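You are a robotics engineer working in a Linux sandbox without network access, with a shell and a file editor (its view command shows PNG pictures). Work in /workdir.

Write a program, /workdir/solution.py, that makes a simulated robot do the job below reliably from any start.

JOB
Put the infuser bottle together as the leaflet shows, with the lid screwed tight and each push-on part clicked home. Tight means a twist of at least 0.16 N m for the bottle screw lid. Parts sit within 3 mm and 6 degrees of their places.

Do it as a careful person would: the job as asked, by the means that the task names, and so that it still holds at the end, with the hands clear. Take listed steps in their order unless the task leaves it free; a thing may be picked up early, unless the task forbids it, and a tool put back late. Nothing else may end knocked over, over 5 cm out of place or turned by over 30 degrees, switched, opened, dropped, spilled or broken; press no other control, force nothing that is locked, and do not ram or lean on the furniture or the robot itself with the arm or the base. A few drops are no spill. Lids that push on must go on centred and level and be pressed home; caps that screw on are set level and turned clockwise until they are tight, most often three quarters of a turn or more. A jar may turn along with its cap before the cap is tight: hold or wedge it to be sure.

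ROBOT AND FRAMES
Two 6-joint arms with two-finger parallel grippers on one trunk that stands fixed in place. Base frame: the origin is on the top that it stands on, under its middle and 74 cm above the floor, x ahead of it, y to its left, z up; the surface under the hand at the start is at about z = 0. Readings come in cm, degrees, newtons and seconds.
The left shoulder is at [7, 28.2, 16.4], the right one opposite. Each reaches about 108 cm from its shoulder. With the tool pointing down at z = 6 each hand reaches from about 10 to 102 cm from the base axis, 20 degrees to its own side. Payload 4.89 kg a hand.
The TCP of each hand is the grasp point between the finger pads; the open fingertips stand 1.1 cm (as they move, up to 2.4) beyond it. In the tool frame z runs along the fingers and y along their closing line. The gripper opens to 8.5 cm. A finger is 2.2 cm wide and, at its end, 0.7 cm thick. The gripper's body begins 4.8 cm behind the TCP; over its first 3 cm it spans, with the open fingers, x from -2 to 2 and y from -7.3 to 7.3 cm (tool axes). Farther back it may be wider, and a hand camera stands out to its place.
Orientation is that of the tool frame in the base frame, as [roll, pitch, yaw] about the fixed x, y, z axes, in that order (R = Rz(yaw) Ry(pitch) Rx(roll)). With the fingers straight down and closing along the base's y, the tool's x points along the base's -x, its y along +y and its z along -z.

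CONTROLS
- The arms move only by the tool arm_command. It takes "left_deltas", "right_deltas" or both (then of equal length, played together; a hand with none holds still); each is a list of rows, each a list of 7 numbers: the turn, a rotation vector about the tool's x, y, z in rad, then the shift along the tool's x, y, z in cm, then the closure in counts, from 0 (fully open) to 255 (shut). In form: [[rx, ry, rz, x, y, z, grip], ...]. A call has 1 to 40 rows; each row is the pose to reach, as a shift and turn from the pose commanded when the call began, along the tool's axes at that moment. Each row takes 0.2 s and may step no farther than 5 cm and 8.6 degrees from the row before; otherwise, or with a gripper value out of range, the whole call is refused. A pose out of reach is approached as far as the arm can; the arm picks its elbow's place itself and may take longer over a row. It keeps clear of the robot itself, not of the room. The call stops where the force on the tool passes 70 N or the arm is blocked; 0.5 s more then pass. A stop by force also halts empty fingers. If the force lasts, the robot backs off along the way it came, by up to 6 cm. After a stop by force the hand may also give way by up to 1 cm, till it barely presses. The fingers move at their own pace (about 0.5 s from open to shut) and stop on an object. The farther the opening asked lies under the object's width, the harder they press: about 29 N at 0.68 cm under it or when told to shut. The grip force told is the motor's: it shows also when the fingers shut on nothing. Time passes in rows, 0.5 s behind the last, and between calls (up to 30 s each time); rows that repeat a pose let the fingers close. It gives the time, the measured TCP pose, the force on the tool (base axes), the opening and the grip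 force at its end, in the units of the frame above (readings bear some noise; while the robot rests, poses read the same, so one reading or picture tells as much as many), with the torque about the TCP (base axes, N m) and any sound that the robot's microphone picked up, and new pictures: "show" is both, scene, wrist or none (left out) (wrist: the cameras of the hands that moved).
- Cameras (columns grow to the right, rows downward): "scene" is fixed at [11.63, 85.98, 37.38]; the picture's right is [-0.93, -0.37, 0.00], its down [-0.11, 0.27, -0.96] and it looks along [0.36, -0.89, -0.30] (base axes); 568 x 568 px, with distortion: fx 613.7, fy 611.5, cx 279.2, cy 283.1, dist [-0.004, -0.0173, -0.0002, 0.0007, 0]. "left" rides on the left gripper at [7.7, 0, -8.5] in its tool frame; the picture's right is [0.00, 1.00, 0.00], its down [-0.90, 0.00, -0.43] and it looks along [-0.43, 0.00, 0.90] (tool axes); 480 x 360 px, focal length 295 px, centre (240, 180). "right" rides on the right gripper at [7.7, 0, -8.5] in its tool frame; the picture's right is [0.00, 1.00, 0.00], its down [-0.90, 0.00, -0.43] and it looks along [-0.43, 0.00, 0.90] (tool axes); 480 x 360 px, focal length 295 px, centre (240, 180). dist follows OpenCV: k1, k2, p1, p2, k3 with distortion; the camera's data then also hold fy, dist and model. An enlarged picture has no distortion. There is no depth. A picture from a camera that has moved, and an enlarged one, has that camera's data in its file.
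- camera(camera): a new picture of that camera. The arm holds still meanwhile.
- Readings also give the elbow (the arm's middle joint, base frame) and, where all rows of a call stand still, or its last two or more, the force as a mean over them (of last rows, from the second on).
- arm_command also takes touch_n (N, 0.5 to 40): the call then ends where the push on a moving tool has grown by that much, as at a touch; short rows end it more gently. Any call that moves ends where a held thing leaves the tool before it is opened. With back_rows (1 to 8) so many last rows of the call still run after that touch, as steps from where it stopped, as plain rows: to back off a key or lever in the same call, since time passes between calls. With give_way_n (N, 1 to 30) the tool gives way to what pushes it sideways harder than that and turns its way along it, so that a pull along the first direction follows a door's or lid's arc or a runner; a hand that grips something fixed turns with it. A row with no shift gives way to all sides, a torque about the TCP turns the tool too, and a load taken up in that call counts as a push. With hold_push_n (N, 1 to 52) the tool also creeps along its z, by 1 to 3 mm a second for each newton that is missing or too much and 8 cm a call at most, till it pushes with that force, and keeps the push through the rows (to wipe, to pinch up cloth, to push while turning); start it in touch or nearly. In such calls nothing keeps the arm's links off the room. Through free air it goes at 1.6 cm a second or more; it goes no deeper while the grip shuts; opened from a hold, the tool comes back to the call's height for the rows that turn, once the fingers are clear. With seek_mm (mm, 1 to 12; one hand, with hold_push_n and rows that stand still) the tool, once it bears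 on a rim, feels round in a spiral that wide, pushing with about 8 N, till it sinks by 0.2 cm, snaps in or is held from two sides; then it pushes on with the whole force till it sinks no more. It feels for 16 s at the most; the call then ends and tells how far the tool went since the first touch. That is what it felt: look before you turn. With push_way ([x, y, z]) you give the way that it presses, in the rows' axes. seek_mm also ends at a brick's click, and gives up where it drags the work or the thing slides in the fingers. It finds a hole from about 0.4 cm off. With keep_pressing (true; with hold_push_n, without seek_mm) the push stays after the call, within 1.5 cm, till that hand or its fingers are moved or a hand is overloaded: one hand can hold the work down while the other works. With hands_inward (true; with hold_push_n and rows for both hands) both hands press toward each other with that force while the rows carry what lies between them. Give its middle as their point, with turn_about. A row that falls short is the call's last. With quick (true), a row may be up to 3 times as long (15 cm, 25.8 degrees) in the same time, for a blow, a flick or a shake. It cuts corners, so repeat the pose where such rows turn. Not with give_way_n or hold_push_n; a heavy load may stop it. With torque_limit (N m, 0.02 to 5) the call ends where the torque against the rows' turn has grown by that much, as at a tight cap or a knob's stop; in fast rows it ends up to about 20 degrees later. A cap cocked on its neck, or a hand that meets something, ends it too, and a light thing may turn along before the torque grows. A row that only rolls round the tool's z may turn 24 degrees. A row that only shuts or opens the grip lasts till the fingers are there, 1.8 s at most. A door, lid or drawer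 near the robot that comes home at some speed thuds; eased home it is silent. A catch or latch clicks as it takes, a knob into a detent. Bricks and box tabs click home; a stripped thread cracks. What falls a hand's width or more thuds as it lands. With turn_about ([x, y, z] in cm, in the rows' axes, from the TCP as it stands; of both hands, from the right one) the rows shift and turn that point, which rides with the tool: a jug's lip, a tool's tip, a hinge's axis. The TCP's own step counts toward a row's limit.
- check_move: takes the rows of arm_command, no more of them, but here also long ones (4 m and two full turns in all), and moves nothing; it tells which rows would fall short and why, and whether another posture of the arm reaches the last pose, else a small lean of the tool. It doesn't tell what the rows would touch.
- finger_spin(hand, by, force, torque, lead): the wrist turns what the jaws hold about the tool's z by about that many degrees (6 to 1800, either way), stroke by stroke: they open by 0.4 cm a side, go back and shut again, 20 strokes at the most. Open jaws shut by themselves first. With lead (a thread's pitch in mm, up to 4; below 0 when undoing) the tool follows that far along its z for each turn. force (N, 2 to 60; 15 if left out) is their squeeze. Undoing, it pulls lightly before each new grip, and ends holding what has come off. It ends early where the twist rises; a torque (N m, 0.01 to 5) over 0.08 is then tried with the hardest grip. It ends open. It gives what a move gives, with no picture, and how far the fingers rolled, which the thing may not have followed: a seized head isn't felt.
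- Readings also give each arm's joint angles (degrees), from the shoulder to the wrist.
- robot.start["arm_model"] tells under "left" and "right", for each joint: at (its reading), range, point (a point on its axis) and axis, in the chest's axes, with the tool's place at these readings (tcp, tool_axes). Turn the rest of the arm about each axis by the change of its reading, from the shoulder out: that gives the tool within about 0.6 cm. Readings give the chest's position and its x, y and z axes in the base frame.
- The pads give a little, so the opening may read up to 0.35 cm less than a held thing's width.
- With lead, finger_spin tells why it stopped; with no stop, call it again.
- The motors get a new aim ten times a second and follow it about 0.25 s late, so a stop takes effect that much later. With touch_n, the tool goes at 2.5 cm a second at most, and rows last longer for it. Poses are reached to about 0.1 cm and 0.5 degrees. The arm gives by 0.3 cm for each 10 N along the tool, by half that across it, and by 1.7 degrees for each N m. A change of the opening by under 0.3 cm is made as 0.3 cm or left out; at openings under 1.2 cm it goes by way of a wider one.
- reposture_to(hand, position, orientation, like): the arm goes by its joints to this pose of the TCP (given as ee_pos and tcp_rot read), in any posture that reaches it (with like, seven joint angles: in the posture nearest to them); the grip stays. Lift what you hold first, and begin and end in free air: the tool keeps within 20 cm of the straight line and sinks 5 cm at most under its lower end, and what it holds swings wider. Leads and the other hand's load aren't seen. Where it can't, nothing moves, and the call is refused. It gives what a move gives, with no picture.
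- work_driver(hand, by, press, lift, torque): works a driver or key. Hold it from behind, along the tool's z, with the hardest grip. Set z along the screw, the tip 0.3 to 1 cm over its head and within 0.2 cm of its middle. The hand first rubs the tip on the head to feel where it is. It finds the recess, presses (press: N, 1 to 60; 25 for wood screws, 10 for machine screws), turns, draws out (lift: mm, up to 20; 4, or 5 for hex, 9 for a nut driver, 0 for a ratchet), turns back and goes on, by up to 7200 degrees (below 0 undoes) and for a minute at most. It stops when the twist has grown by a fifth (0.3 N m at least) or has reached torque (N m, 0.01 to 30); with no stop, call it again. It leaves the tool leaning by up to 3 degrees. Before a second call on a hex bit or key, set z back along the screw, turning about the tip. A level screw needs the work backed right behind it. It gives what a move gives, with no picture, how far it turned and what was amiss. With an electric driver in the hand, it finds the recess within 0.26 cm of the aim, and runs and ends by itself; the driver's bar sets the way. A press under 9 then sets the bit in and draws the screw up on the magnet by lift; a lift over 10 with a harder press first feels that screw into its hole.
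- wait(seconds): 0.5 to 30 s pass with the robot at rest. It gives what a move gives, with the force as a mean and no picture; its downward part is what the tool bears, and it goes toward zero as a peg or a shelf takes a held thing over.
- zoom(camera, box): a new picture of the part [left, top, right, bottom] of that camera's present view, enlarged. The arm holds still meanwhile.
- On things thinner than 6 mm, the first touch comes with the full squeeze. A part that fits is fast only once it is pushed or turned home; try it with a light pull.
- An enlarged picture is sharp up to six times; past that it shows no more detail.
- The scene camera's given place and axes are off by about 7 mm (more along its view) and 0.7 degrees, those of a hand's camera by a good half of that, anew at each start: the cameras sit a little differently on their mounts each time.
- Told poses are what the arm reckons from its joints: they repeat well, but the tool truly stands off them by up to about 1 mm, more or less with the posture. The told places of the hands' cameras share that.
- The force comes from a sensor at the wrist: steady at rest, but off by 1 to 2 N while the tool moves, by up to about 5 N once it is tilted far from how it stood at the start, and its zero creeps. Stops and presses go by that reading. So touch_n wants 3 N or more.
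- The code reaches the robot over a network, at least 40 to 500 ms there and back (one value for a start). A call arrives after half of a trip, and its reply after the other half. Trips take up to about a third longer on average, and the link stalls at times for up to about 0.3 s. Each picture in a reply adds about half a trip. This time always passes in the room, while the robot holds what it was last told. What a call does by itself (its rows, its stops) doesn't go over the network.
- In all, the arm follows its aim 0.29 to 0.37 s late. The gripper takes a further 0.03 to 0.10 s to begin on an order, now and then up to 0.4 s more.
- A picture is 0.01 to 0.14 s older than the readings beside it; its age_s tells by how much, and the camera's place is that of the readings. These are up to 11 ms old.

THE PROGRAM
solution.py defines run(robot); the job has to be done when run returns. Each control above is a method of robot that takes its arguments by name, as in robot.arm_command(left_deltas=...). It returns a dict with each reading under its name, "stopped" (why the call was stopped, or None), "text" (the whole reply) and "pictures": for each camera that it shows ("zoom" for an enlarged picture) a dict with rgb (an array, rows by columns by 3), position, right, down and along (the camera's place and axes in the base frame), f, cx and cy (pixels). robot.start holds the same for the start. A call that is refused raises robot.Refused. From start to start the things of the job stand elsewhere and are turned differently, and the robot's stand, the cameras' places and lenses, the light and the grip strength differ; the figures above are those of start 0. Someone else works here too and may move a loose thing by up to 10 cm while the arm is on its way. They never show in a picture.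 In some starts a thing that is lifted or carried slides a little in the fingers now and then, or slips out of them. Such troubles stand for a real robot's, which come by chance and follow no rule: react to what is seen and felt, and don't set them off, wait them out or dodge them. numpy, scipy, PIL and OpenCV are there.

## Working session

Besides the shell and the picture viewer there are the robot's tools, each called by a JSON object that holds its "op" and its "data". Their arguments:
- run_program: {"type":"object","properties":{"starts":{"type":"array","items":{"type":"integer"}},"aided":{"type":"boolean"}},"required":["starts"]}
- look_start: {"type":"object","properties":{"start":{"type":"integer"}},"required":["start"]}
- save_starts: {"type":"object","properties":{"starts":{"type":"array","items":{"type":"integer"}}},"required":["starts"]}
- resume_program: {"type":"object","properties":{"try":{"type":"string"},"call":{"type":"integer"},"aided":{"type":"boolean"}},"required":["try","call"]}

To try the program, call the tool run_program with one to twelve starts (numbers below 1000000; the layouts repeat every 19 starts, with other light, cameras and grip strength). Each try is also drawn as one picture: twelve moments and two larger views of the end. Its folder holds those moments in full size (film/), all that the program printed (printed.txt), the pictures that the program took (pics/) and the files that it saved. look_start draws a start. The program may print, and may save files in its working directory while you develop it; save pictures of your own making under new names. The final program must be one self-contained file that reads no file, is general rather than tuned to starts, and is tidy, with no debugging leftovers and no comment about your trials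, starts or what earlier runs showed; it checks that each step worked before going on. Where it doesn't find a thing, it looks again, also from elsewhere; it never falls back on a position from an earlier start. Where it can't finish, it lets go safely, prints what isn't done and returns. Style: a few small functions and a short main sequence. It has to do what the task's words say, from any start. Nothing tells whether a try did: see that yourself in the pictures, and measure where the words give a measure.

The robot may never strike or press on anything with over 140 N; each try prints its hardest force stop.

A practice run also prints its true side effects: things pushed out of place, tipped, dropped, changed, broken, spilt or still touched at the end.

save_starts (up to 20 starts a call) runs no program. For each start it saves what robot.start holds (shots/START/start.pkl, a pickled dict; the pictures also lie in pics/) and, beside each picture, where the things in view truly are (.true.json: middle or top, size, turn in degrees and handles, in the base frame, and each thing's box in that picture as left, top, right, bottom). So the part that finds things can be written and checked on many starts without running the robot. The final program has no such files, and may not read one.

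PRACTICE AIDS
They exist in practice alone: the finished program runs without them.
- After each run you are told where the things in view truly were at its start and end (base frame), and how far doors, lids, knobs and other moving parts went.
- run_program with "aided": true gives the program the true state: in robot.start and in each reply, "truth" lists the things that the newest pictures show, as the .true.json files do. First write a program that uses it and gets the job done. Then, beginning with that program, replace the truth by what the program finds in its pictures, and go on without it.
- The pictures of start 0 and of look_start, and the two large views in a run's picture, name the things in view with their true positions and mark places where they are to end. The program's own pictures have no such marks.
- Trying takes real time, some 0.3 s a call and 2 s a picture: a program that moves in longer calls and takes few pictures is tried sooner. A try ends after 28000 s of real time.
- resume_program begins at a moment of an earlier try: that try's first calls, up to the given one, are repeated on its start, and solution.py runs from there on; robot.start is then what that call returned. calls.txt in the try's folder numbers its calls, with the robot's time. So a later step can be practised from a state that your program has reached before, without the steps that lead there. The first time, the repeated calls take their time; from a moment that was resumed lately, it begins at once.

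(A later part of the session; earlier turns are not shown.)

```bash
cd /workdir; sed -n 1,400p src/6_steps.py
```

```text
# ---------------------------------------------------------------- finding

RAIL_HEIGHT = 0.8
SIGHT = heading(180, 22)
NEAR_STATIONS = ((39, 33, 0), (39, 11, 0), (31, 11, -20), (33, 33, -20))
FAR_STATIONS = ((42, 52, 0), (32, 52, -15), (48, 22, 0), (30, 0, -30), (30, 22, -30))


def places(bench, part, views, close):
    """The likeliest poses of the part in the views, None among them, with scores; in doubt, it stands."""
    standing, *lying = [rest for rest in part.rests if rest[0] < 179 or part not in (SLEEVE, LOOP, RING)]
    kinds = [([standing], 1), (lying, 0.85 if close else 0.7)]
    if part in (LOOP, STRAINER, RING):
        kinds.append(([(0, standing[1] + RAIL_HEIGHT)], 1))
    found = [(score * weight * 0.5 ** sum(np.linalg.norm(pose.middle - decoy) < 2 for decoy in part.decoys), pose)
             for rests, weight in kinds if rests for score, pose in sightings(part, views, rests, bench.top, close)]
    taken = [other for other in bench.bottle if other.pose and part not in (BODY, SLEEVE)]
    distinct = []
    for score, pose in best_first(found):
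        if all(other.distance(pose.middle) > 0 for other in taken):
            if all(part.distance(pose.middle, other) > 0 for _, other in distinct):
                distinct.append((score, pose))
    return [(0.12 if close else 0.06, None), *distinct[:4]]


def share_out(parts, options):
    """The best-scoring poses for the parts, one or none for each, that don't put one part within another."""
    def worth(choice):
        placed = [(part, pose) for part, (_, pose) in zip(parts, choice) if pose]
        apart = all(part.distance(other.middle, pose) > 0 for (part, pose), (_, other) in permutations(placed, 2))
        return apart * sum(score for score, _ in choice)

    return [pose for _, pose in max(product(*options), key=worth)]


def identify(bench, wanted, views, close=False):
    """Finds the wanted parts in the views, among the loose ones of their colours; tells whether all are shown."""
    for colour in {part.colour for part in wanted}:
        group = [part for part in PARTS if part.colour == colour and (part in wanted or part not in bench.bottle)]
        before = [part.pose for part in group]
        for part in group:
            part.pose = None
        poses = share_out(group, [places(bench, part, views, close) for part in group])
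        for part, pose, old in zip(group, poses, before):
            ousted = old and any(other and part.distance(other.middle, old) < 0 for other in poses)
            part.pose = pose if pose or ousted or part in wanted else old
            if pose and part is BODY:
                part.pose = neck_first(pose, views)
            if pose and part is LOOP:
                part.yaw = handle_direction(views)
    return all(part.pose for part in wanted)


def look_again(bench, part, close):
    """Looks from two sides at where the part was, closely or widely; tells whether it may still be there."""
    last, arm = part.pose, bench.nearer(part.pose.middle)
    distances, size = ((17 + 1.5 * part.size, 36), 1.2 * part.size + 1.5) if close else ((42,), 0)
    arm.opening = 8.5
    stances = [(pointing(azimuth(last.axis) + yaw), distance)
               for distance, yaw in product(distances, (90, 270, 45, 225, 135, 315, 0, 180))]
    views = first(2, (bench.look(arm, last.middle, R, SIGHT, distance, size) for R, distance in stances
                      if in_sight(part, last.middle - R @ SIGHT * distance)))
    found = views and identify(bench, [part], views, close)
    if close and views:
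        part.decoys = [] if found else [*part.decoys, last.middle]
    part.pose = part.pose or last
    return found or not views


def in_sight(part, eye):
    """Whether the other parts leave most of this one in view."""
    points = part.surface(part.pose)[::99]
    return all(hidden(points, eye, other).mean() < 0.2 for other in PARTS if other.pose and other is not part)


def search(bench, part):
    """Looks for a part round about where it was, and then everywhere; tells whether it was found."""
    if part.pose and look_again(bench, part, close=False) and look_again(bench, part, close=True):
        return True
    for stations in (NEAR_STATIONS, FAR_STATIONS):
        if identify(bench, [part], bench.survey(stations)) and look_again(bench, part, close=True):
            return True
    part.pose = None
    return False


def find(bench, part):
    if not search(bench, part):
        raise Trouble(f'the {part.name} is not to be seen')


def take_stock(bench):
    """Finds the board and the parts, and how the cameras sit on the hands."""
    views = bench.survey(NEAR_STATIONS)
    bench.top = Worktop(views)
    for part in (BOOT, BODY):
        if not identify(bench, [part], views):
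            find(bench, part)
    for arm in bench.arms[::-1]:
        if not bench.calibrate(arm):
            find(bench, BOOT)
            if not bench.calibrate(arm):
                raise Trouble(f'the views of the {arm.side} camera do not agree')
    identify(bench, PARTS[1:], views)


# ---------------------------------------------------------------- handling

HANDLE_YAW = -90


class Step:
    """How a part is held and where it goes. Heights count from the part's foot, seat and rim from the boot's.

    guide: the part on the bottle that it is centred on; tips, width, aside: the usual grip, from above;
    flanks: heights for a grip that leans; rim: the height that the fingertips can't pass when it is to drop in;
    enter, squeeze, release: the fingers' openings; press: their opening for pressing on its top.
    """

    def __init__(self, part, guide, seat, tips, width, flanks=None, aside=0.0, rim=None, clicks=False,
                 enter=None, squeeze=None, release=None, press=0.0):
        self.part, self.guide, self.seat, self.tips, self.width = part, guide, seat, tips, width
        self.flanks, self.aside, self.rim, self.clicks = flanks or [part.height / 2], aside, rim, clicks
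        self.enter, self.squeeze = enter or width + 1.2, squeeze or [max(width - 1, 0)]
        self.release, self.press = release or [width + 0.8], press
        self.lean = 30 if part is LOOP else 8


STEPS = [
    Step(BODY, BOOT, seat=0.4, tips=13.4, width=4.45, flanks=[10.5, 11.3, 9, 7.5, 14.2, 5.5], clicks=True, press=3.4),
    Step(SLEEVE, BODY, seat=2.4, tips=3.7, width=0.57, aside=2.72, rim=15.4, press=5.35),
    Step(LOOP, BODY, seat=13.1, tips=0.08, width=5.6, flanks=[0.45], press=4.7),
    Step(BASKET, LOOP, seat=6.9, tips=8.85, width=3.63, flanks=[5.3, 4, 2.5], press=2.8),
    Step(STICK, BASKET, seat=7.3, tips=7.15, width=2.2, flanks=[5, 6.5, 3.5], rim=16.7,
         squeeze=[2.5, 1.75], release=[2.35]),
    Step(STOPPER, STICK, seat=14.46, tips=1.4, width=1.17, flanks=[0.68], rim=16.6, clicks=True,
         squeeze=[1.5, 0.85], release=[1.7]),
    Step(STRAINER, BASKET, seat=16.1, tips=1.05, width=0.99, flanks=[0.66], clicks=True),
    Step(RING, STRAINER, seat=15.7, tips=0.15, width=1.95, rim=16.9, enter=1.25, squeeze=[1.95], release=[1.3],
         press=4.05),
    Step(LID, STRAINER, seat=13.9, tips=2.3, width=5.55, press=3.0),
    Step(SPOUT, LID, seat=18.0, tips=1.4, width=1.41, flanks=[2.3], clicks=True),
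    Step(CAP, SPOUT, seat=18.86, tips=1.3, width=2.3, clicks=True),
]


def resting(part):
    """The part's pose, mended if it was seen a little within or over the top, the board or the rails."""
    gap = min(part.surface(part.pose)[:, 2].min() - np.cumsum([0, BOARD_TOP, RAIL_HEIGHT]), key=abs)
    return part.pose.moved(np.eye(3), -UP * gap * (1 if gap < 0 else 0.5 if gap < 0.2 else 0))


class Grasp:
    """A way to take a part where it is: by the hand's yaw against the part, its lean, and a height on the part."""

    def __init__(self, step, yaw, lean, height):
        part, pose = step.part, resting(step.part)
        self.style, self.usual, self.tolerance = (yaw, lean, height), pose.tilt < 25 and abs(lean) < step.lean, 0.25
        R = pointing(yaw + (azimuth(-pose.axis) if 25 <= pose.tilt < 165 else part.yaw), lean)
        if pose.tilt < 25 and abs(lean) < 5:
            R = pose.frame @ R
            self.width, self.enter, self.squeeze = step.width, step.enter, step.squeeze
            tips = part.at(step.tips, pose) + R[:, 1] * step.aside
        else:
            point, surface = part.at(height, pose), part.surface(pose)
            self.width = part.girth(height)
            self.squeeze = [self.width - (0.5 if part.size < 2 else 1)]
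            if abs(R[:, 1] @ pose.axis) > 0.1 and pose.tilt >= 25 or part in (RING, SLEEVE):
                across = (surface - point) @ R[:, 1]
                point = point + R[:, 1] * (across.min() + across.max()) / 2
                self.width, self.tolerance, self.squeeze = np.ptp(across), np.ptp(across) - 0.2, [0]
            self.enter, room = self.width + 1.1, point[2] - surface[:, 2].min() - 0.1
            sine, cosine = abs(R[2, 0]) + 1e-6, -R[2, 2]
            depth = min(0.15 * self.width + 0.08 if self.squeeze[0] else 2, room / (sine + cosine))
            raised = max(0, 1.1 - (room - depth * cosine) / sine)
            tips = point + R[:, 2] * depth + R[:, 0] * np.sign(R[2, 0]) * raised
        self.p, self.R = tips - R[:, 2] * fingertip(min(self.width, 8.5)), R
        self.above = self.p + R[:, 2] * min(((part.surface(pose) - self.p) @ R[:, 2]).min() - 5, -3)
        self.held = pose.moved(R.T, -self.p @ R)


def landings(part, held, width):
    """Ways to set down a part that is so held with the hand clear of the top, the most upright first.

    Each is the part's tilt, the upward direction in the tool's frame, and the height of the part's middle.
    """
    balls, surface = hand_balls(width), part.surface(held)
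    pivot, fingers = unit([0, 1, 0] - held.axis * held.axis[1]), balls[:, 3] < 1
    tilts = [*part.tipping * np.array([0, 0.3, 0.6, 0.75]), *(tilt for tilt, _ in part.rests[1:])]
    for tilt, side in product(tilts, (1, -1)):
        up = turn(pivot * side * np.radians(tilt)) @ held.axis
        heights = balls[:, :3] @ up - balls[:, 3]
        floor = min(heights[fingers].min(), (surface @ up).min()) - 0.1
        if up[2] < -0.1 and heights[~fingers].min() - floor > 0.9 and (surface @ up).min() - floor < 0.6:
            yield tilt, up, held.middle @ up - floor


def grasp_kinds(step):
    """Lists of ways to take the part as it lies, from the best kind to the last resort."""
    part, tilt = step.part, step.part.pose.tilt
    if tilt < 25:
        yaws = [yaw for yaw in range(0, 360, 15) if part is not LOOP or abs(wrapped(2 * yaw)) <= 90]
        for slant in (0, 4, 15, 25, 35, 45):
            yield [Grasp(step, yaw, lean, step.flanks[0]) for yaw, lean in product(yaws, {slant, -slant})]
        return
    yaws, leans = range(0, 360, 30), (0, 12, -12, 25, -25, 35, -35, 45, -45, 54, -54, 62, -62)
    square = [Grasp(step, *style) for style in product((0, 180) if tilt < 165 else yaws, leans, step.flanks)]
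    ends = [next(landings(part, grasp.held, grasp.width), [180])[0] for grasp in square]
    for low, high in ((0, part.tipping), (part.tipping, tilt - 20), (max(part.tipping, tilt - 20), 181)):
        yield [grasp for grasp, end in zip(square, ends) if low <= end < high]
    askew = [Grasp(step, yaw, lean, part.height / 2) for yaw, lean in product(yaws, leans[:9])]
    yield [grasp for grasp in askew if grasp.enter < 8.5]


def weigh(bench, step, arm, grasp):
    """How good a grasp is with this arm, mostly by the room that it leaves; None if it leaves none."""
    part, height = step.part, grasp.style[2]
    stops = [arm.inverse(p, grasp.R) for p in np.linspace(grasp.p, grasp.above, 3)]
    if part is LOOP and grasp.usual:
        stops.append(arm.inverse(BODY.at(22), turn(UP * np.radians(HANDLE_YAW - part.yaw)) @ grasp.R))
    room = min(bench.clearance(arm, joints, grasp.enter, [part], alone=True) for joints in stops)
    if room < 0.05:
        return None
    strain = np.abs(stops[0] - [25, 15, 115, 130, 90, 0]).max() / 60
    drawback = abs(grasp.held.tilt - 135) / 10 + 0.4 * abs(height - step.flanks[0]) if part.pose.tilt >= 25 else 0
    across = max(0, -arm.sign * grasp.p[1]) / 10
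    return 4 * min(room, 1.5) - strain - drawback - across + 0.3 * bench.random.random(), arm, grasp


def plan_grasp(bench, step):
    """The best arm and grasp to take the part with."""
    refused = Counter()
    for grasps in grasp_kinds(step):
        options = filter(None, (weigh(bench, step, arm, grasp) for arm, grasp in product(bench.arms, grasps)))
        for _, arm, grasp in best_first(options):
            if refused[arm, grasp.style[1]] < 6:
                bench.park(bench.other(arm))
                arm.opening = grasp.enter
                poses = bench.route(arm, grasp.above, grasp.R)
                if poses and arm.allows(poses + [(grasp.p + grasp.R[:, 2] * 0.3, grasp.R)]):
                    return arm, grasp
                refused[arm, grasp.style[1]] += 1
    raise Trouble(f'no hand can get at the {step.part.name}')


def make_sure(bench, part):
    """Looks closely at a part that does not stand, and at the stopper, which from afar looks like the spout."""
    doubtful = part.pose and (part.pose.tilt > 5 or part is STOPPER) and not on_bottle(part)
    if not part.pose or doubtful and not look_again(bench, part, close=True):
        find(bench, part)


def on_bottle(part):
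    return np.linalg.norm((part.pose.middle - BOOT.pose.middle)[:2]) < BOOT.radius


def approach(bench, step):
    """Brings a hand over the part and sees exactly where the part is; returns the arm and the way to take it."""
    part = step.part
    make_sure(bench, part)
    for _ in range(4):
        arm, grasp = plan_grasp(bench, step)
        expected, views = part.pose, bench.look_round(arm, part, grasp.above, grasp.R, 1)
        refit(part, views, loosely(0.4, 0.3, 6), loosely(0.6, 0.8, 6))
        if fit(part, views[-1:], loosely(0.03, 0.03, 0.3)) < 0.2:
            part.pose = expected
            find(bench, part)
        elif np.linalg.norm(part.pose.middle - expected.middle) < 1.2 and angle(part.pose.axis, expected.axis) < 12:
            fit(part, views, loosely(0.1, 0.1, 2))
            if part.pose.tilt < 4:
                part.pose = Pose(part.pose.middle)
                fit(part, views, loosely(0.1, 0.1, 0))
            return arm, Grasp(step, *grasp.style)
    raise Trouble(f'the {part.name} is not where it seemed to be')


def pick(arm, part, grasp):
    """Closes the hand on the part and lifts it."""
    arm.go(grasp.above + grasp.R[:, 2] * 2, grasp.R)
    if arm.feel(grasp.p, 0.4) < 0.25:
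        arm.go(grasp.p, grasp.R)
        arm.grip(*grasp.squeeze)
        if abs(arm.width - grasp.width) < grasp.tolerance:
            arm.loose = grasp.enter
            arm.hold(part)
            arm.lift(4)
            return
        arm.grip(grasp.enter)
    arm.go(grasp.above, grasp.R)
    raise Trouble(f'the fingers missed the {part.name}')


def check_load(arm):
    """Sees how the part sits in the fingers, where it may have slid, and returns the view."""
    part, pose, (x, y, z) = arm.load, arm.load.pose, arm.R.T
    view = arm.view(pose.middle, 6 if part is LOOP else part.size + 1)
    pivot = np.cross(y, pose.middle - arm.p - z * (fingertip(arm.width) - 0.4))
    doubt = np.array([[*0.06 * x, 0, 0, 0], [*0.05 * y, 0, 0, 0], [*0.15 * z, 0, 0, 0], [*0.03 * pivot, *0.03 * y]])
    scales = np.array([[1, 1, 1, 1], [1, 1, 4, 1], [4, 1, 4, 4]])
    score, seen = refit(part, [view], *(doubt * scales[..., None])), part.pose
    if score < 0.15 and part is RING and arm.opening > 1:
        arm.lose_load()
    slid = np.linalg.norm((seen.middle - pose.middle) / [0.2, 0.2, 0.12]) > 1 or angle(seen.axis, pose.axis) > 2.5
    part.pose = seen if slid and score > 0.15 else pose
    arm.hold(part)
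    return view


def placing(arm, pose, yaw=0.0):
    """The tool's pose that puts the held part in that pose, turned by yaw from how the hand stands."""
    R = turn(UP * np.radians(yaw)) @ swing(arm.load.pose.axis, pose.axis) @ arm.R
    return pose.middle - R @ arm.held.middle, R


def free_spots(bench, part):
    """Places on the board with room round them, the nearer ones first."""
    x, y = np.meshgrid(np.arange(-11, 9, 2), np.arange(-33, 34, 3))
    spots = np.column_stack([x.ravel(), y.ravel(), 0 * x.ravel()]) + [*bench.top.centre, BOARD_TOP]
    gaps = [other.distance(spots) - 3 - 5 * (other is BOOT) for other in PARTS if other.pose and other is not part]
    room = np.min(gaps + [cdist(spots, bench.top.fittings).min(axis=1), spots[:, 0] - 24], axis=0) - part.radius
    return spots[np.argsort(np.linalg.norm(spots - part.pose.middle, axis=1) / 10 - np.minimum(room, 4))][:12]


def put_down(bench, arm):
    """Sets the held part on a free spot of the board: upright, or else with its top pointing away from the bottle."""
    bench.park(bench.other(arm))
    for (_, up, rise), spot in product(landings(arm.load, arm.held, arm.width), free_spots(bench, arm.load)):
        options, outward = [], np.sign(spot[1] - BOOT.pose.middle[1])
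        for yaw in np.radians(range(0, 360, 20)):
            R = turn(UP * yaw) @ swing(arm.R @ up, UP) @ arm.R
            p = spot + UP * rise - R @ arm.held.middle
            room = min(bench.clearance(arm, arm.inverse(p + shift, R), arm.loose) for shift in (UP, -5 * R[:, 2]))
            if room > 1:
                options.append((min(room, 4) + 3 * outward * R[1] @ arm.held.axis, p, R))
        for _, p, R in best_first(options)[:2]:
            if bench.travel(arm, p + UP * 1.5, R):
                return set_down(arm, arm.held.moved(R, p))
    raise Trouble(f'there is no room to put the {arm.load.name} down')


def set_down(arm, pose):
    """Lowers the held part till it touches in this pose, and eases the fingers off it."""
    part = arm.load
    check_load(arm)
    p, R = placing(arm, pose)
    arm.go(p + UP * 0.8, R)
    arm.feel(p - UP * 0.6, 0.1)
    let_go(arm, *arm.width + np.sign(arm.loose - arm.width) * np.array([-0.1, 0.3]), arm.loose)
    arm.back_off(min(part.height, 4) + 2)
    if part is LOOP:
        part.yaw = handle_direction([arm.view(part.pose.middle, 6.5)])


def let_go(arm, *openings):
    arm.load = None
    arm.grip(*openings)


# ---------------------------------------------------------------- assembling


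def seat_of(step):
    """The pose that the part has on the bottle."""
    return Pose([*step.guide.pose.middle[:2], BOARD_TOP + step.seat + step.part.height / 2])


def bottle_top(bench):
    return max(part.at(part.height)[2] for part in bench.bottle)


def move_bottle(bench, shift):
    for part in bench.bottle:
        part.pose = Pose(part.pose.middle + shift * [1, 1, 0])


def locate_bottle(bench, guide, views):
    """Sees exactly where the bottle stands, by one of its parts."""
    before = guide.pose
    refit(guide, views, loosely(0.12, 0.05, 0), loosely(0.5, 0.05, 0))
    score = fit(guide, views, loosely(0.06, 0.05, 0))
    seen, guide.pose = guide.pose, before
    if score < 0.2:
        raise Trouble('the bottle is not where it was')
    move_bottle(bench, seen.middle - before.middle)


def find_bottle(bench, views):
    """Finds the bottle in wide views, in case it was moved: where its parts' colours fill their surfaces best."""
    shifts = np.array([(x, y, 0) for x, y in product(np.arange(-32, 33) * 0.4, repeat=2)])
    votes = np.zeros(len(shifts))
    for view, part in product(views, {BOOT, SLEEVE, LOOP, STRAINER, LID} & {*bench.bottle}):
        points = part.surface(part.pose)[::41]
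        for other in bench.bottle:
            points = points[~hidden(points, view.eye, other) | (other is BODY)]
        if len(points):
            found = sample(view.mask(part.colour), view.project(points[:, None] + shifts))
            votes += (found - 0.3).sum(axis=0) * view.shows(part.pose.middle + shifts)
    for other in (SLEEVE, BASKET, LID):
```

```bash
cd /workdir; sed -n 400,760p src/6_steps.py
```

```text
    for other in (SLEEVE, BASKET, LID):
        if other.pose and other not in bench.bottle:
            votes[other.distance(BOOT.pose.middle + shifts) < BOOT.radius] = 0
    far = np.linalg.norm(shifts, axis=1) > 0.9
    if votes[far].max() > max(1.15 * votes[~far].max(), 0):
        move_bottle(bench, shifts[np.argmax(votes)])


def carry_over(bench, arm, step):
    """Brings the held part over the bottle, upright and centred."""
    part, seat, options = step.part, seat_of(step), []
    lift = UP * (bottle_top(bench) + 2.2 - part.at(0, seat)[2])
    for yaw in [HANDLE_YAW - part.yaw] if part is LOOP else range(-180, 180, 15):
        p, R = placing(arm, seat, yaw)
        joints = arm.inverse(p + lift, R)
        if bench.clearance(arm, joints, arm.width) > 0.5:
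            options.append((abs(joints[5] - (150 * arm.sign if part is LID else arm.joints[5])), p + lift, R))
    if not options:
        raise Trouble(f'there is no room over the bottle for the {part.name}')
    _, p, R = min(options, key=lambda option: option[0])
    locate_bottle(bench, step.guide, bench.look_round(arm, step.guide, p, R, 2))
    view = check_load(arm)
    if angle(-arm.R[:, 2], part.pose.axis) > step.lean:
        raise Trouble(f'the {part.name} has turned in the fingers')
    amiss = wrapped(HANDLE_YAW - handle_direction([view])) if part is LOOP else 0
    p, R = placing(arm, seat_of(step), amiss if abs(amiss) < 20 else 0)
    arm.go(p + lift - UP * 1.2, R)


def sinks_in(arm, step, target, R, tolerance):
    """Feels the held part down till the tool is at the target; if it catches higher up, lifts it off again."""
    arm.go(np.array([*target[:2], arm.p[2]]), R)
    arm.feel(target - UP * (0 if step.part is STICK else 0.15), 0.15)
    if step.part is LID and arm.p[2] > target[2] + tolerance:
        arm.stay(8, hold_push_n=6, seek_mm=3)
    if arm.p[2] > target[2] + tolerance:
        arm.lift(0.9)
        return False
    if step.rim:
        arm.go(np.array([*target[:2], arm.p[2] + 0.03]), R)
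    return True


def lower(arm, step):
    """Lowers the held part into its place; if it catches, tries a little aside, and last where it went deepest."""
    start, R, tried = arm.p, arm.R, []
    end = placing(arm, seat_of(step))[0] + UP * (0.8 if step.part is LID else 0)
    if step.rim:
        end[2] = BOARD_TOP + step.rim + fingertip(arm.width)
    for distance, yaw in [(0, 0), *product([0.08], range(0, 360, 90)), *product([0.16], range(30, 390, 60))]:
        if sinks_in(arm, step, end + distance * heading(yaw), R, 0.32):
            return
        tried.append([*(end + distance * heading(yaw))[:2], arm.p[2]])
    deepest = np.mean([spot for spot in tried if spot[2] < np.min(tried, axis=0)[2] + 0.1], axis=0)
    if not sinks_in(arm, step, np.array([*deepest[:2], end[2]]), R, 0.5):
        arm.go(start + UP, R)
        raise Trouble(f'the {step.part.name} does not go in')


def push(arm, forces):
    """Presses harder and harder until something clicks."""
    clicks = arm.clicks
    for force in forces:
        arm.stay(8, hold_push_n=force, push_way=(-arm.R[2]).tolist())
        if arm.clicks > clicks:
            return


def touch_top(arm, step, aside=0.0, yaw=0.0):
    """Sets the fingertips on the part's top; tells whether it is there."""
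    top = step.part.at(step.part.height, seat_of(step)) + UP * fingertip(step.press) + aside
    R = turn(UP * np.radians(yaw)) @ swing(arm.R[:, 2], -UP) @ arm.R
    arm.go(np.array([*arm.p[:2], max(top[2] + 3, arm.p[2])]), arm.R)
    arm.grip(step.press)
    arm.go(np.array([*top[:2], arm.p[2]]), R)
    return arm.feel(top - UP * 0.5, 0.15) > 0.1


def press(bench, arm, step):
    if touch_top(arm, step):
        push(arm, (14, 22, 30, 36) if step.clicks else (8,))


def press_round(bench, arm, step):
    """Presses the seal ring down all round, since one side of it may hang on the strainer."""
    for yaw in np.copysign([0, 60, 60], arm.roll):
        if touch_top(arm, step, yaw=yaw):
            push(arm, [8])


def centre_stick(bench, arm, step):
    """Shifts the ice stick to the middle of the basket, twisting it to and fro so that it slides and doesn't tip."""
    shift = (BASKET.pose.middle - (STICK.pose or BASKET.pose).middle) * [1, 1, 0]
    if touch_top(arm, step, -shift / 2):
        arm.stay(4, hold_push_n=4)
        axis = UP * (1 if arm.roll > 0 else -1)
        arm.follow([(arm.p + shift * k, turn(axis * (1.5 - abs(3 * k - 1.5))) @ arm.R)
                    for k in np.linspace(0, 1, 25)[1:]], hold_push_n=4)


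def reach_round(bench, arm, point, lean, spot, way):
    """Leans the open hand toward the bottle, where a way (in, down) takes this spot of the tool to the point."""
    for yaw in (135, 125, 145, 155, 115, 170, 100, 190, 80):
        R = pointing(180 - yaw * arm.sign, -lean)
        p = point - R @ spot
        start = p - R[:, 2] * way[0] + UP * way[1]
        if bench.clearance(arm, arm.inverse(p, R), arm.opening, [*bench.bottle, SLEEVE]) > 0.5:
            if bench.travel(arm, start, R):
                return p
    raise Trouble(f'the {arm.side} hand has no room beside the bottle')


def stroke_down(bench, arm, step):
    """Strokes the sleeve down the body with the lower corners of the fingers."""
    arm.grip(step.press)
    top = SLEEVE.at(SLEEVE.height, seat_of(step))
    arm.feel(reach_round(bench, arm, top, 55, [-1.1, 0, fingertip(step.press)], (0, 11)), 0.5, force=15)
    arm.grip(8.5)
    arm.back_off(7)


def hold_bottle(bench, arm):
    """Grips the bottle from the side, between the sleeve and the loop."""
    arm.opening = 8.5
    p = reach_round(bench, arm, BODY.at(9.1), 84, [0, 0, 0], (8, 0))
    arm.steadying = True
    if arm.feel(p, 0.4) < 0.3:
        arm.grip(6.5, 5.8, 5.3, 4.0)
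    if abs(arm.width - 5.15) > 0.3:
        raise Trouble('the bottle could not be held')


def release_bottle(arm):
    arm.grip(5.0, 5.6, 8.5)
    arm.back_off(8)
    arm.steadying = False


def twist(arm, degrees, step, **options):
    """Turns the hand clockwise about the lid's axis."""
    axis = LID.pose.middle
    turns = [turn(-UP * a) for a in np.radians(np.linspace(0, degrees, int(abs(degrees) / step) + 2)[1:])]
    return arm.follow([(axis + T @ (arm.p - axis), T @ arm.R) for T in turns], **options)


def screw_tight(arm, step):
    """Turns the lid, a wrist's sweep at a time and slowly once it is snug, until it takes 0.25 N m."""
    arm.stay(4, hold_push_n=6)
    slack = arm.moment[2]
    for _ in range(40):
        if arm.roll > 164:
            let_go(arm, 6.6)
            twist(arm, -165 - arm.roll, 8)
            arm.grip(*step.squeeze)
            arm.hold(LID)
            arm.stay(4, hold_push_n=6)
        elif arm.stopped or arm.moment[2] - slack > 0.12:
            twist(arm, 4, 2, hold_push_n=6)
        else:
            twist(arm, min(120, 168 - arm.roll), 8, hold_push_n=6, torque_limit=0.15)
        if arm.moment[2] - slack > 0.25:
            if LID.pose.middle[2] < seat_of(step).middle[2] + 0.35:
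                return
            break
    arm.read(arm.robot.finger_spin(hand=arm.side, by=-900, force=25, lead=-4))
    arm.grip(*step.squeeze)
    arm.lift(4)
    raise Trouble('the lid does not screw down tight')


def rise_clear(bench, arm, step):
    arm.lift(max(bottle_top(bench), BOARD_TOP + step.seat + step.part.height) + 5.5 - arm.p[2])


def is_seated(bench, arm, step):
    """Looks whether the part sits in its place; it keeps the pose in which it is seen on the bottle."""
    part = step.part
    part.pose = seat = seat_of(step)
    rise_clear(bench, arm, step)
    arm.opening = 8.5
    over = np.array([*seat.middle[:2], arm.p[2]]), swing(arm.R[:, 2], -UP) @ arm.R
    views = bench.look_round(arm, part, *over, 0 if part is SLEEVE else 1)
    if refit(part, views, loosely(0.2, 0.2, 3), loosely(0.1, 0.2, 6), loosely(0.3, 1, 6), rise=0.6) < 0.17:
        part.pose = None
        return False
    if part is LOOP:
        part.yaw = handle_direction([arm.view(seat.middle, 6.5)])
    miss = part.pose.middle - seat.middle
    if part is STICK and abs(miss[2]) < 0.4:
        return stick_is_centred(bench, step, views)
    return abs(miss[2]) < 0.25 and np.linalg.norm(miss) < 0.7 and part.pose.tilt < 5


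def stick_is_centred(bench, step, views):
    locate_bottle(bench, BASKET, views)
    STICK.pose = seat = seat_of(step)
    for doubt in (0.2, 0.06):
        fit(STICK, views, loosely(doubt, 0.05, 0))
    return np.linalg.norm((STICK.pose.middle - seat.middle)[:2]) < 0.14


def settle(bench, arm, step, clicks):
    """Tells whether the part is home, heard to click or seen in its place, after pressing on it if need be."""
    falls_home = not step.clicks and step.part is not RING
    for presses in range(3):
        if presses:
            {SLEEVE: stroke_down, STICK: centre_stick, RING: press_round}.get(step.part, press)(bench, arm, step)
        if arm.clicks > clicks or (presses or falls_home) and is_seated(bench, arm, step):
            return True
    return False


def mount(bench, step):
    """Puts the part on the bottle, or else somewhere better to take it from; tells whether it is on."""
    part, (arm, grasp) = step.part, approach(bench, step)
    pick(arm, part, grasp)
    if not grasp.usual:
        put_down(bench, arm)
        return False
    if part is LID:
        bench.park(arm)
        hold_bottle(bench, bench.other(arm))
    carry_over(bench, arm, step)
    clicks = arm.clicks
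    lower(arm, step)
    if part is LID:
        screw_tight(arm, step)
    elif step.clicks and not step.rim and arm.clicks == clicks:
        push(arm, (14, 22))
    let_go(arm, *step.release)
    if part is not LID and not settle(bench, arm, step, clicks):
        raise Trouble(f'the {part.name} does not sit right')
    rise_clear(bench, arm, step)
    free_hands(bench)
    return True


def free_hands(bench):
    for arm in bench.arms:
        if arm.steadying:
            release_bottle(arm)
    for arm in bench.arms:
        if arm.load:
            put_down(bench, arm)


def look_on_bottle(bench, step):
    """Looks for the part on top of the bottle; unless it shows there askew or aside, it may be in its place."""
    part, seat, rise = step.part, seat_of(step), bottle_top(bench) - BOARD_TOP
    arm = bench.nearer(seat.middle)
    views = first(2, (bench.look(arm, BOOT.at(rise + 1), pointing(yaw), SIGHT, 24, part.size + 3)
                      for yaw in (90, -90, 0, 45, -45)))
    rests = [*((tilt, height + rise) for tilt, height in part.rests), (0, seat.middle[2] - BOARD_TOP)]
    part.pose = best_first([(0.15, seat), *sightings(part, views, rests, bench.top, True)])[0][1]


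def recover(bench, step):
    """Frees the hands and looks anew where everything is; tells whether the part is in its place after all."""
    part = step.part
    free_hands(bench)
    views = bench.survey(NEAR_STATIONS)
    find_bottle(bench, views)
    identify(bench, PARTS[len(bench.bottle):], views)
    if not search(bench, part):
        look_on_bottle(bench, step)
    if part.pose.tilt > 15 or np.linalg.norm((part.pose.middle - seat_of(step).middle)[:2]) > 0.7:
        return False
    arm = bench.nearer(BOOT.pose.middle)
    if not bench.travel(arm, BOOT.at(32), pointing(0)):
        raise Trouble(f'the {arm.side} arm has no clear way to the bottle')
    seated = settle(bench, arm, step, arm.clicks)
    rise_clear(bench, arm, step)
    return seated


def complete(bench, step):
    """Keeps at a step until its part is on the bottle."""
    action = mount
    for _ in range(14):
        try:
            if action(bench, step):
                seat = seat_of(step)
                step.part.pose = Pose([*(step.part.pose or seat).middle[:2], seat.middle[2]])
                bench.bottle.append(step.part)
                return
            action = mount
        except Trouble as trouble:
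            print(trouble)
            action = recover
    raise Trouble(f'the {step.part.name} could not be fitted')


def see_handle(bench, arm):
    """Looks by how much the carry loop's handle is turned from where it should stand."""
    arm.opening, middle = 8.5, LOOP.pose.middle + heading(LOOP.yaw) + UP
    views = first(2, (bench.look(arm, middle, pointing(yaw), heading(180, 12), 30, 6.5)
                      for yaw in (0, 90, -90, 45, -45)))
    locate_bottle(bench, LID, views)
    LOOP.pose = Pose([*LID.pose.middle[:2], LOOP.pose.middle[2]])
    LOOP.yaw = handle_direction(views)
    return wrapped(LOOP.yaw - HANDLE_YAW)


def align_handle(bench):
    """Leads the carry loop's handle back between the fingers if it has turned along with the lid."""
    for _ in range(6):
        arm = bench.nearer(handle_pose().middle)
        amiss = see_handle(bench, arm)
        if abs(amiss) < 3.5:
            return
        arm.opening, R = 4.2, pointing(LOOP.yaw + 180)
        p = handle_pose().middle + heading(LOOP.yaw) * 0.5 + UP * (fingertip(2.7) - 0.3)
        if bench.travel(arm, p + UP * 10, R):
            if arm.feel(p, 0.4) < 0.3:
                arm.grip(2.7)
                twist(arm, np.clip(amiss + np.sign(amiss), -45, 45), 3)
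                arm.grip(4.2)
            arm.lift(10)
    raise Trouble('the handle of the carry loop does not stand as the leaflet shows')


def withdraw(bench):
    """Lets go of everything and takes both hands away."""
    for action, subject in ((free_hands, bench), *((bench.park, arm) for arm in bench.arms)):
        try:
            action(subject)
        except Trouble as trouble:
            print(trouble)


def run(robot):
    bench = Bench(robot)
    try:
        take_stock(bench)
        for step in STEPS:
            complete(bench, step)
        align_handle(bench)
        print('the bottle is assembled')
    except Trouble as trouble:
        print(f'{trouble}; not fitted:', ', '.join(part.name for part in PARTS if part not in bench.bottle) or 'none')
    withdraw(bench)
```

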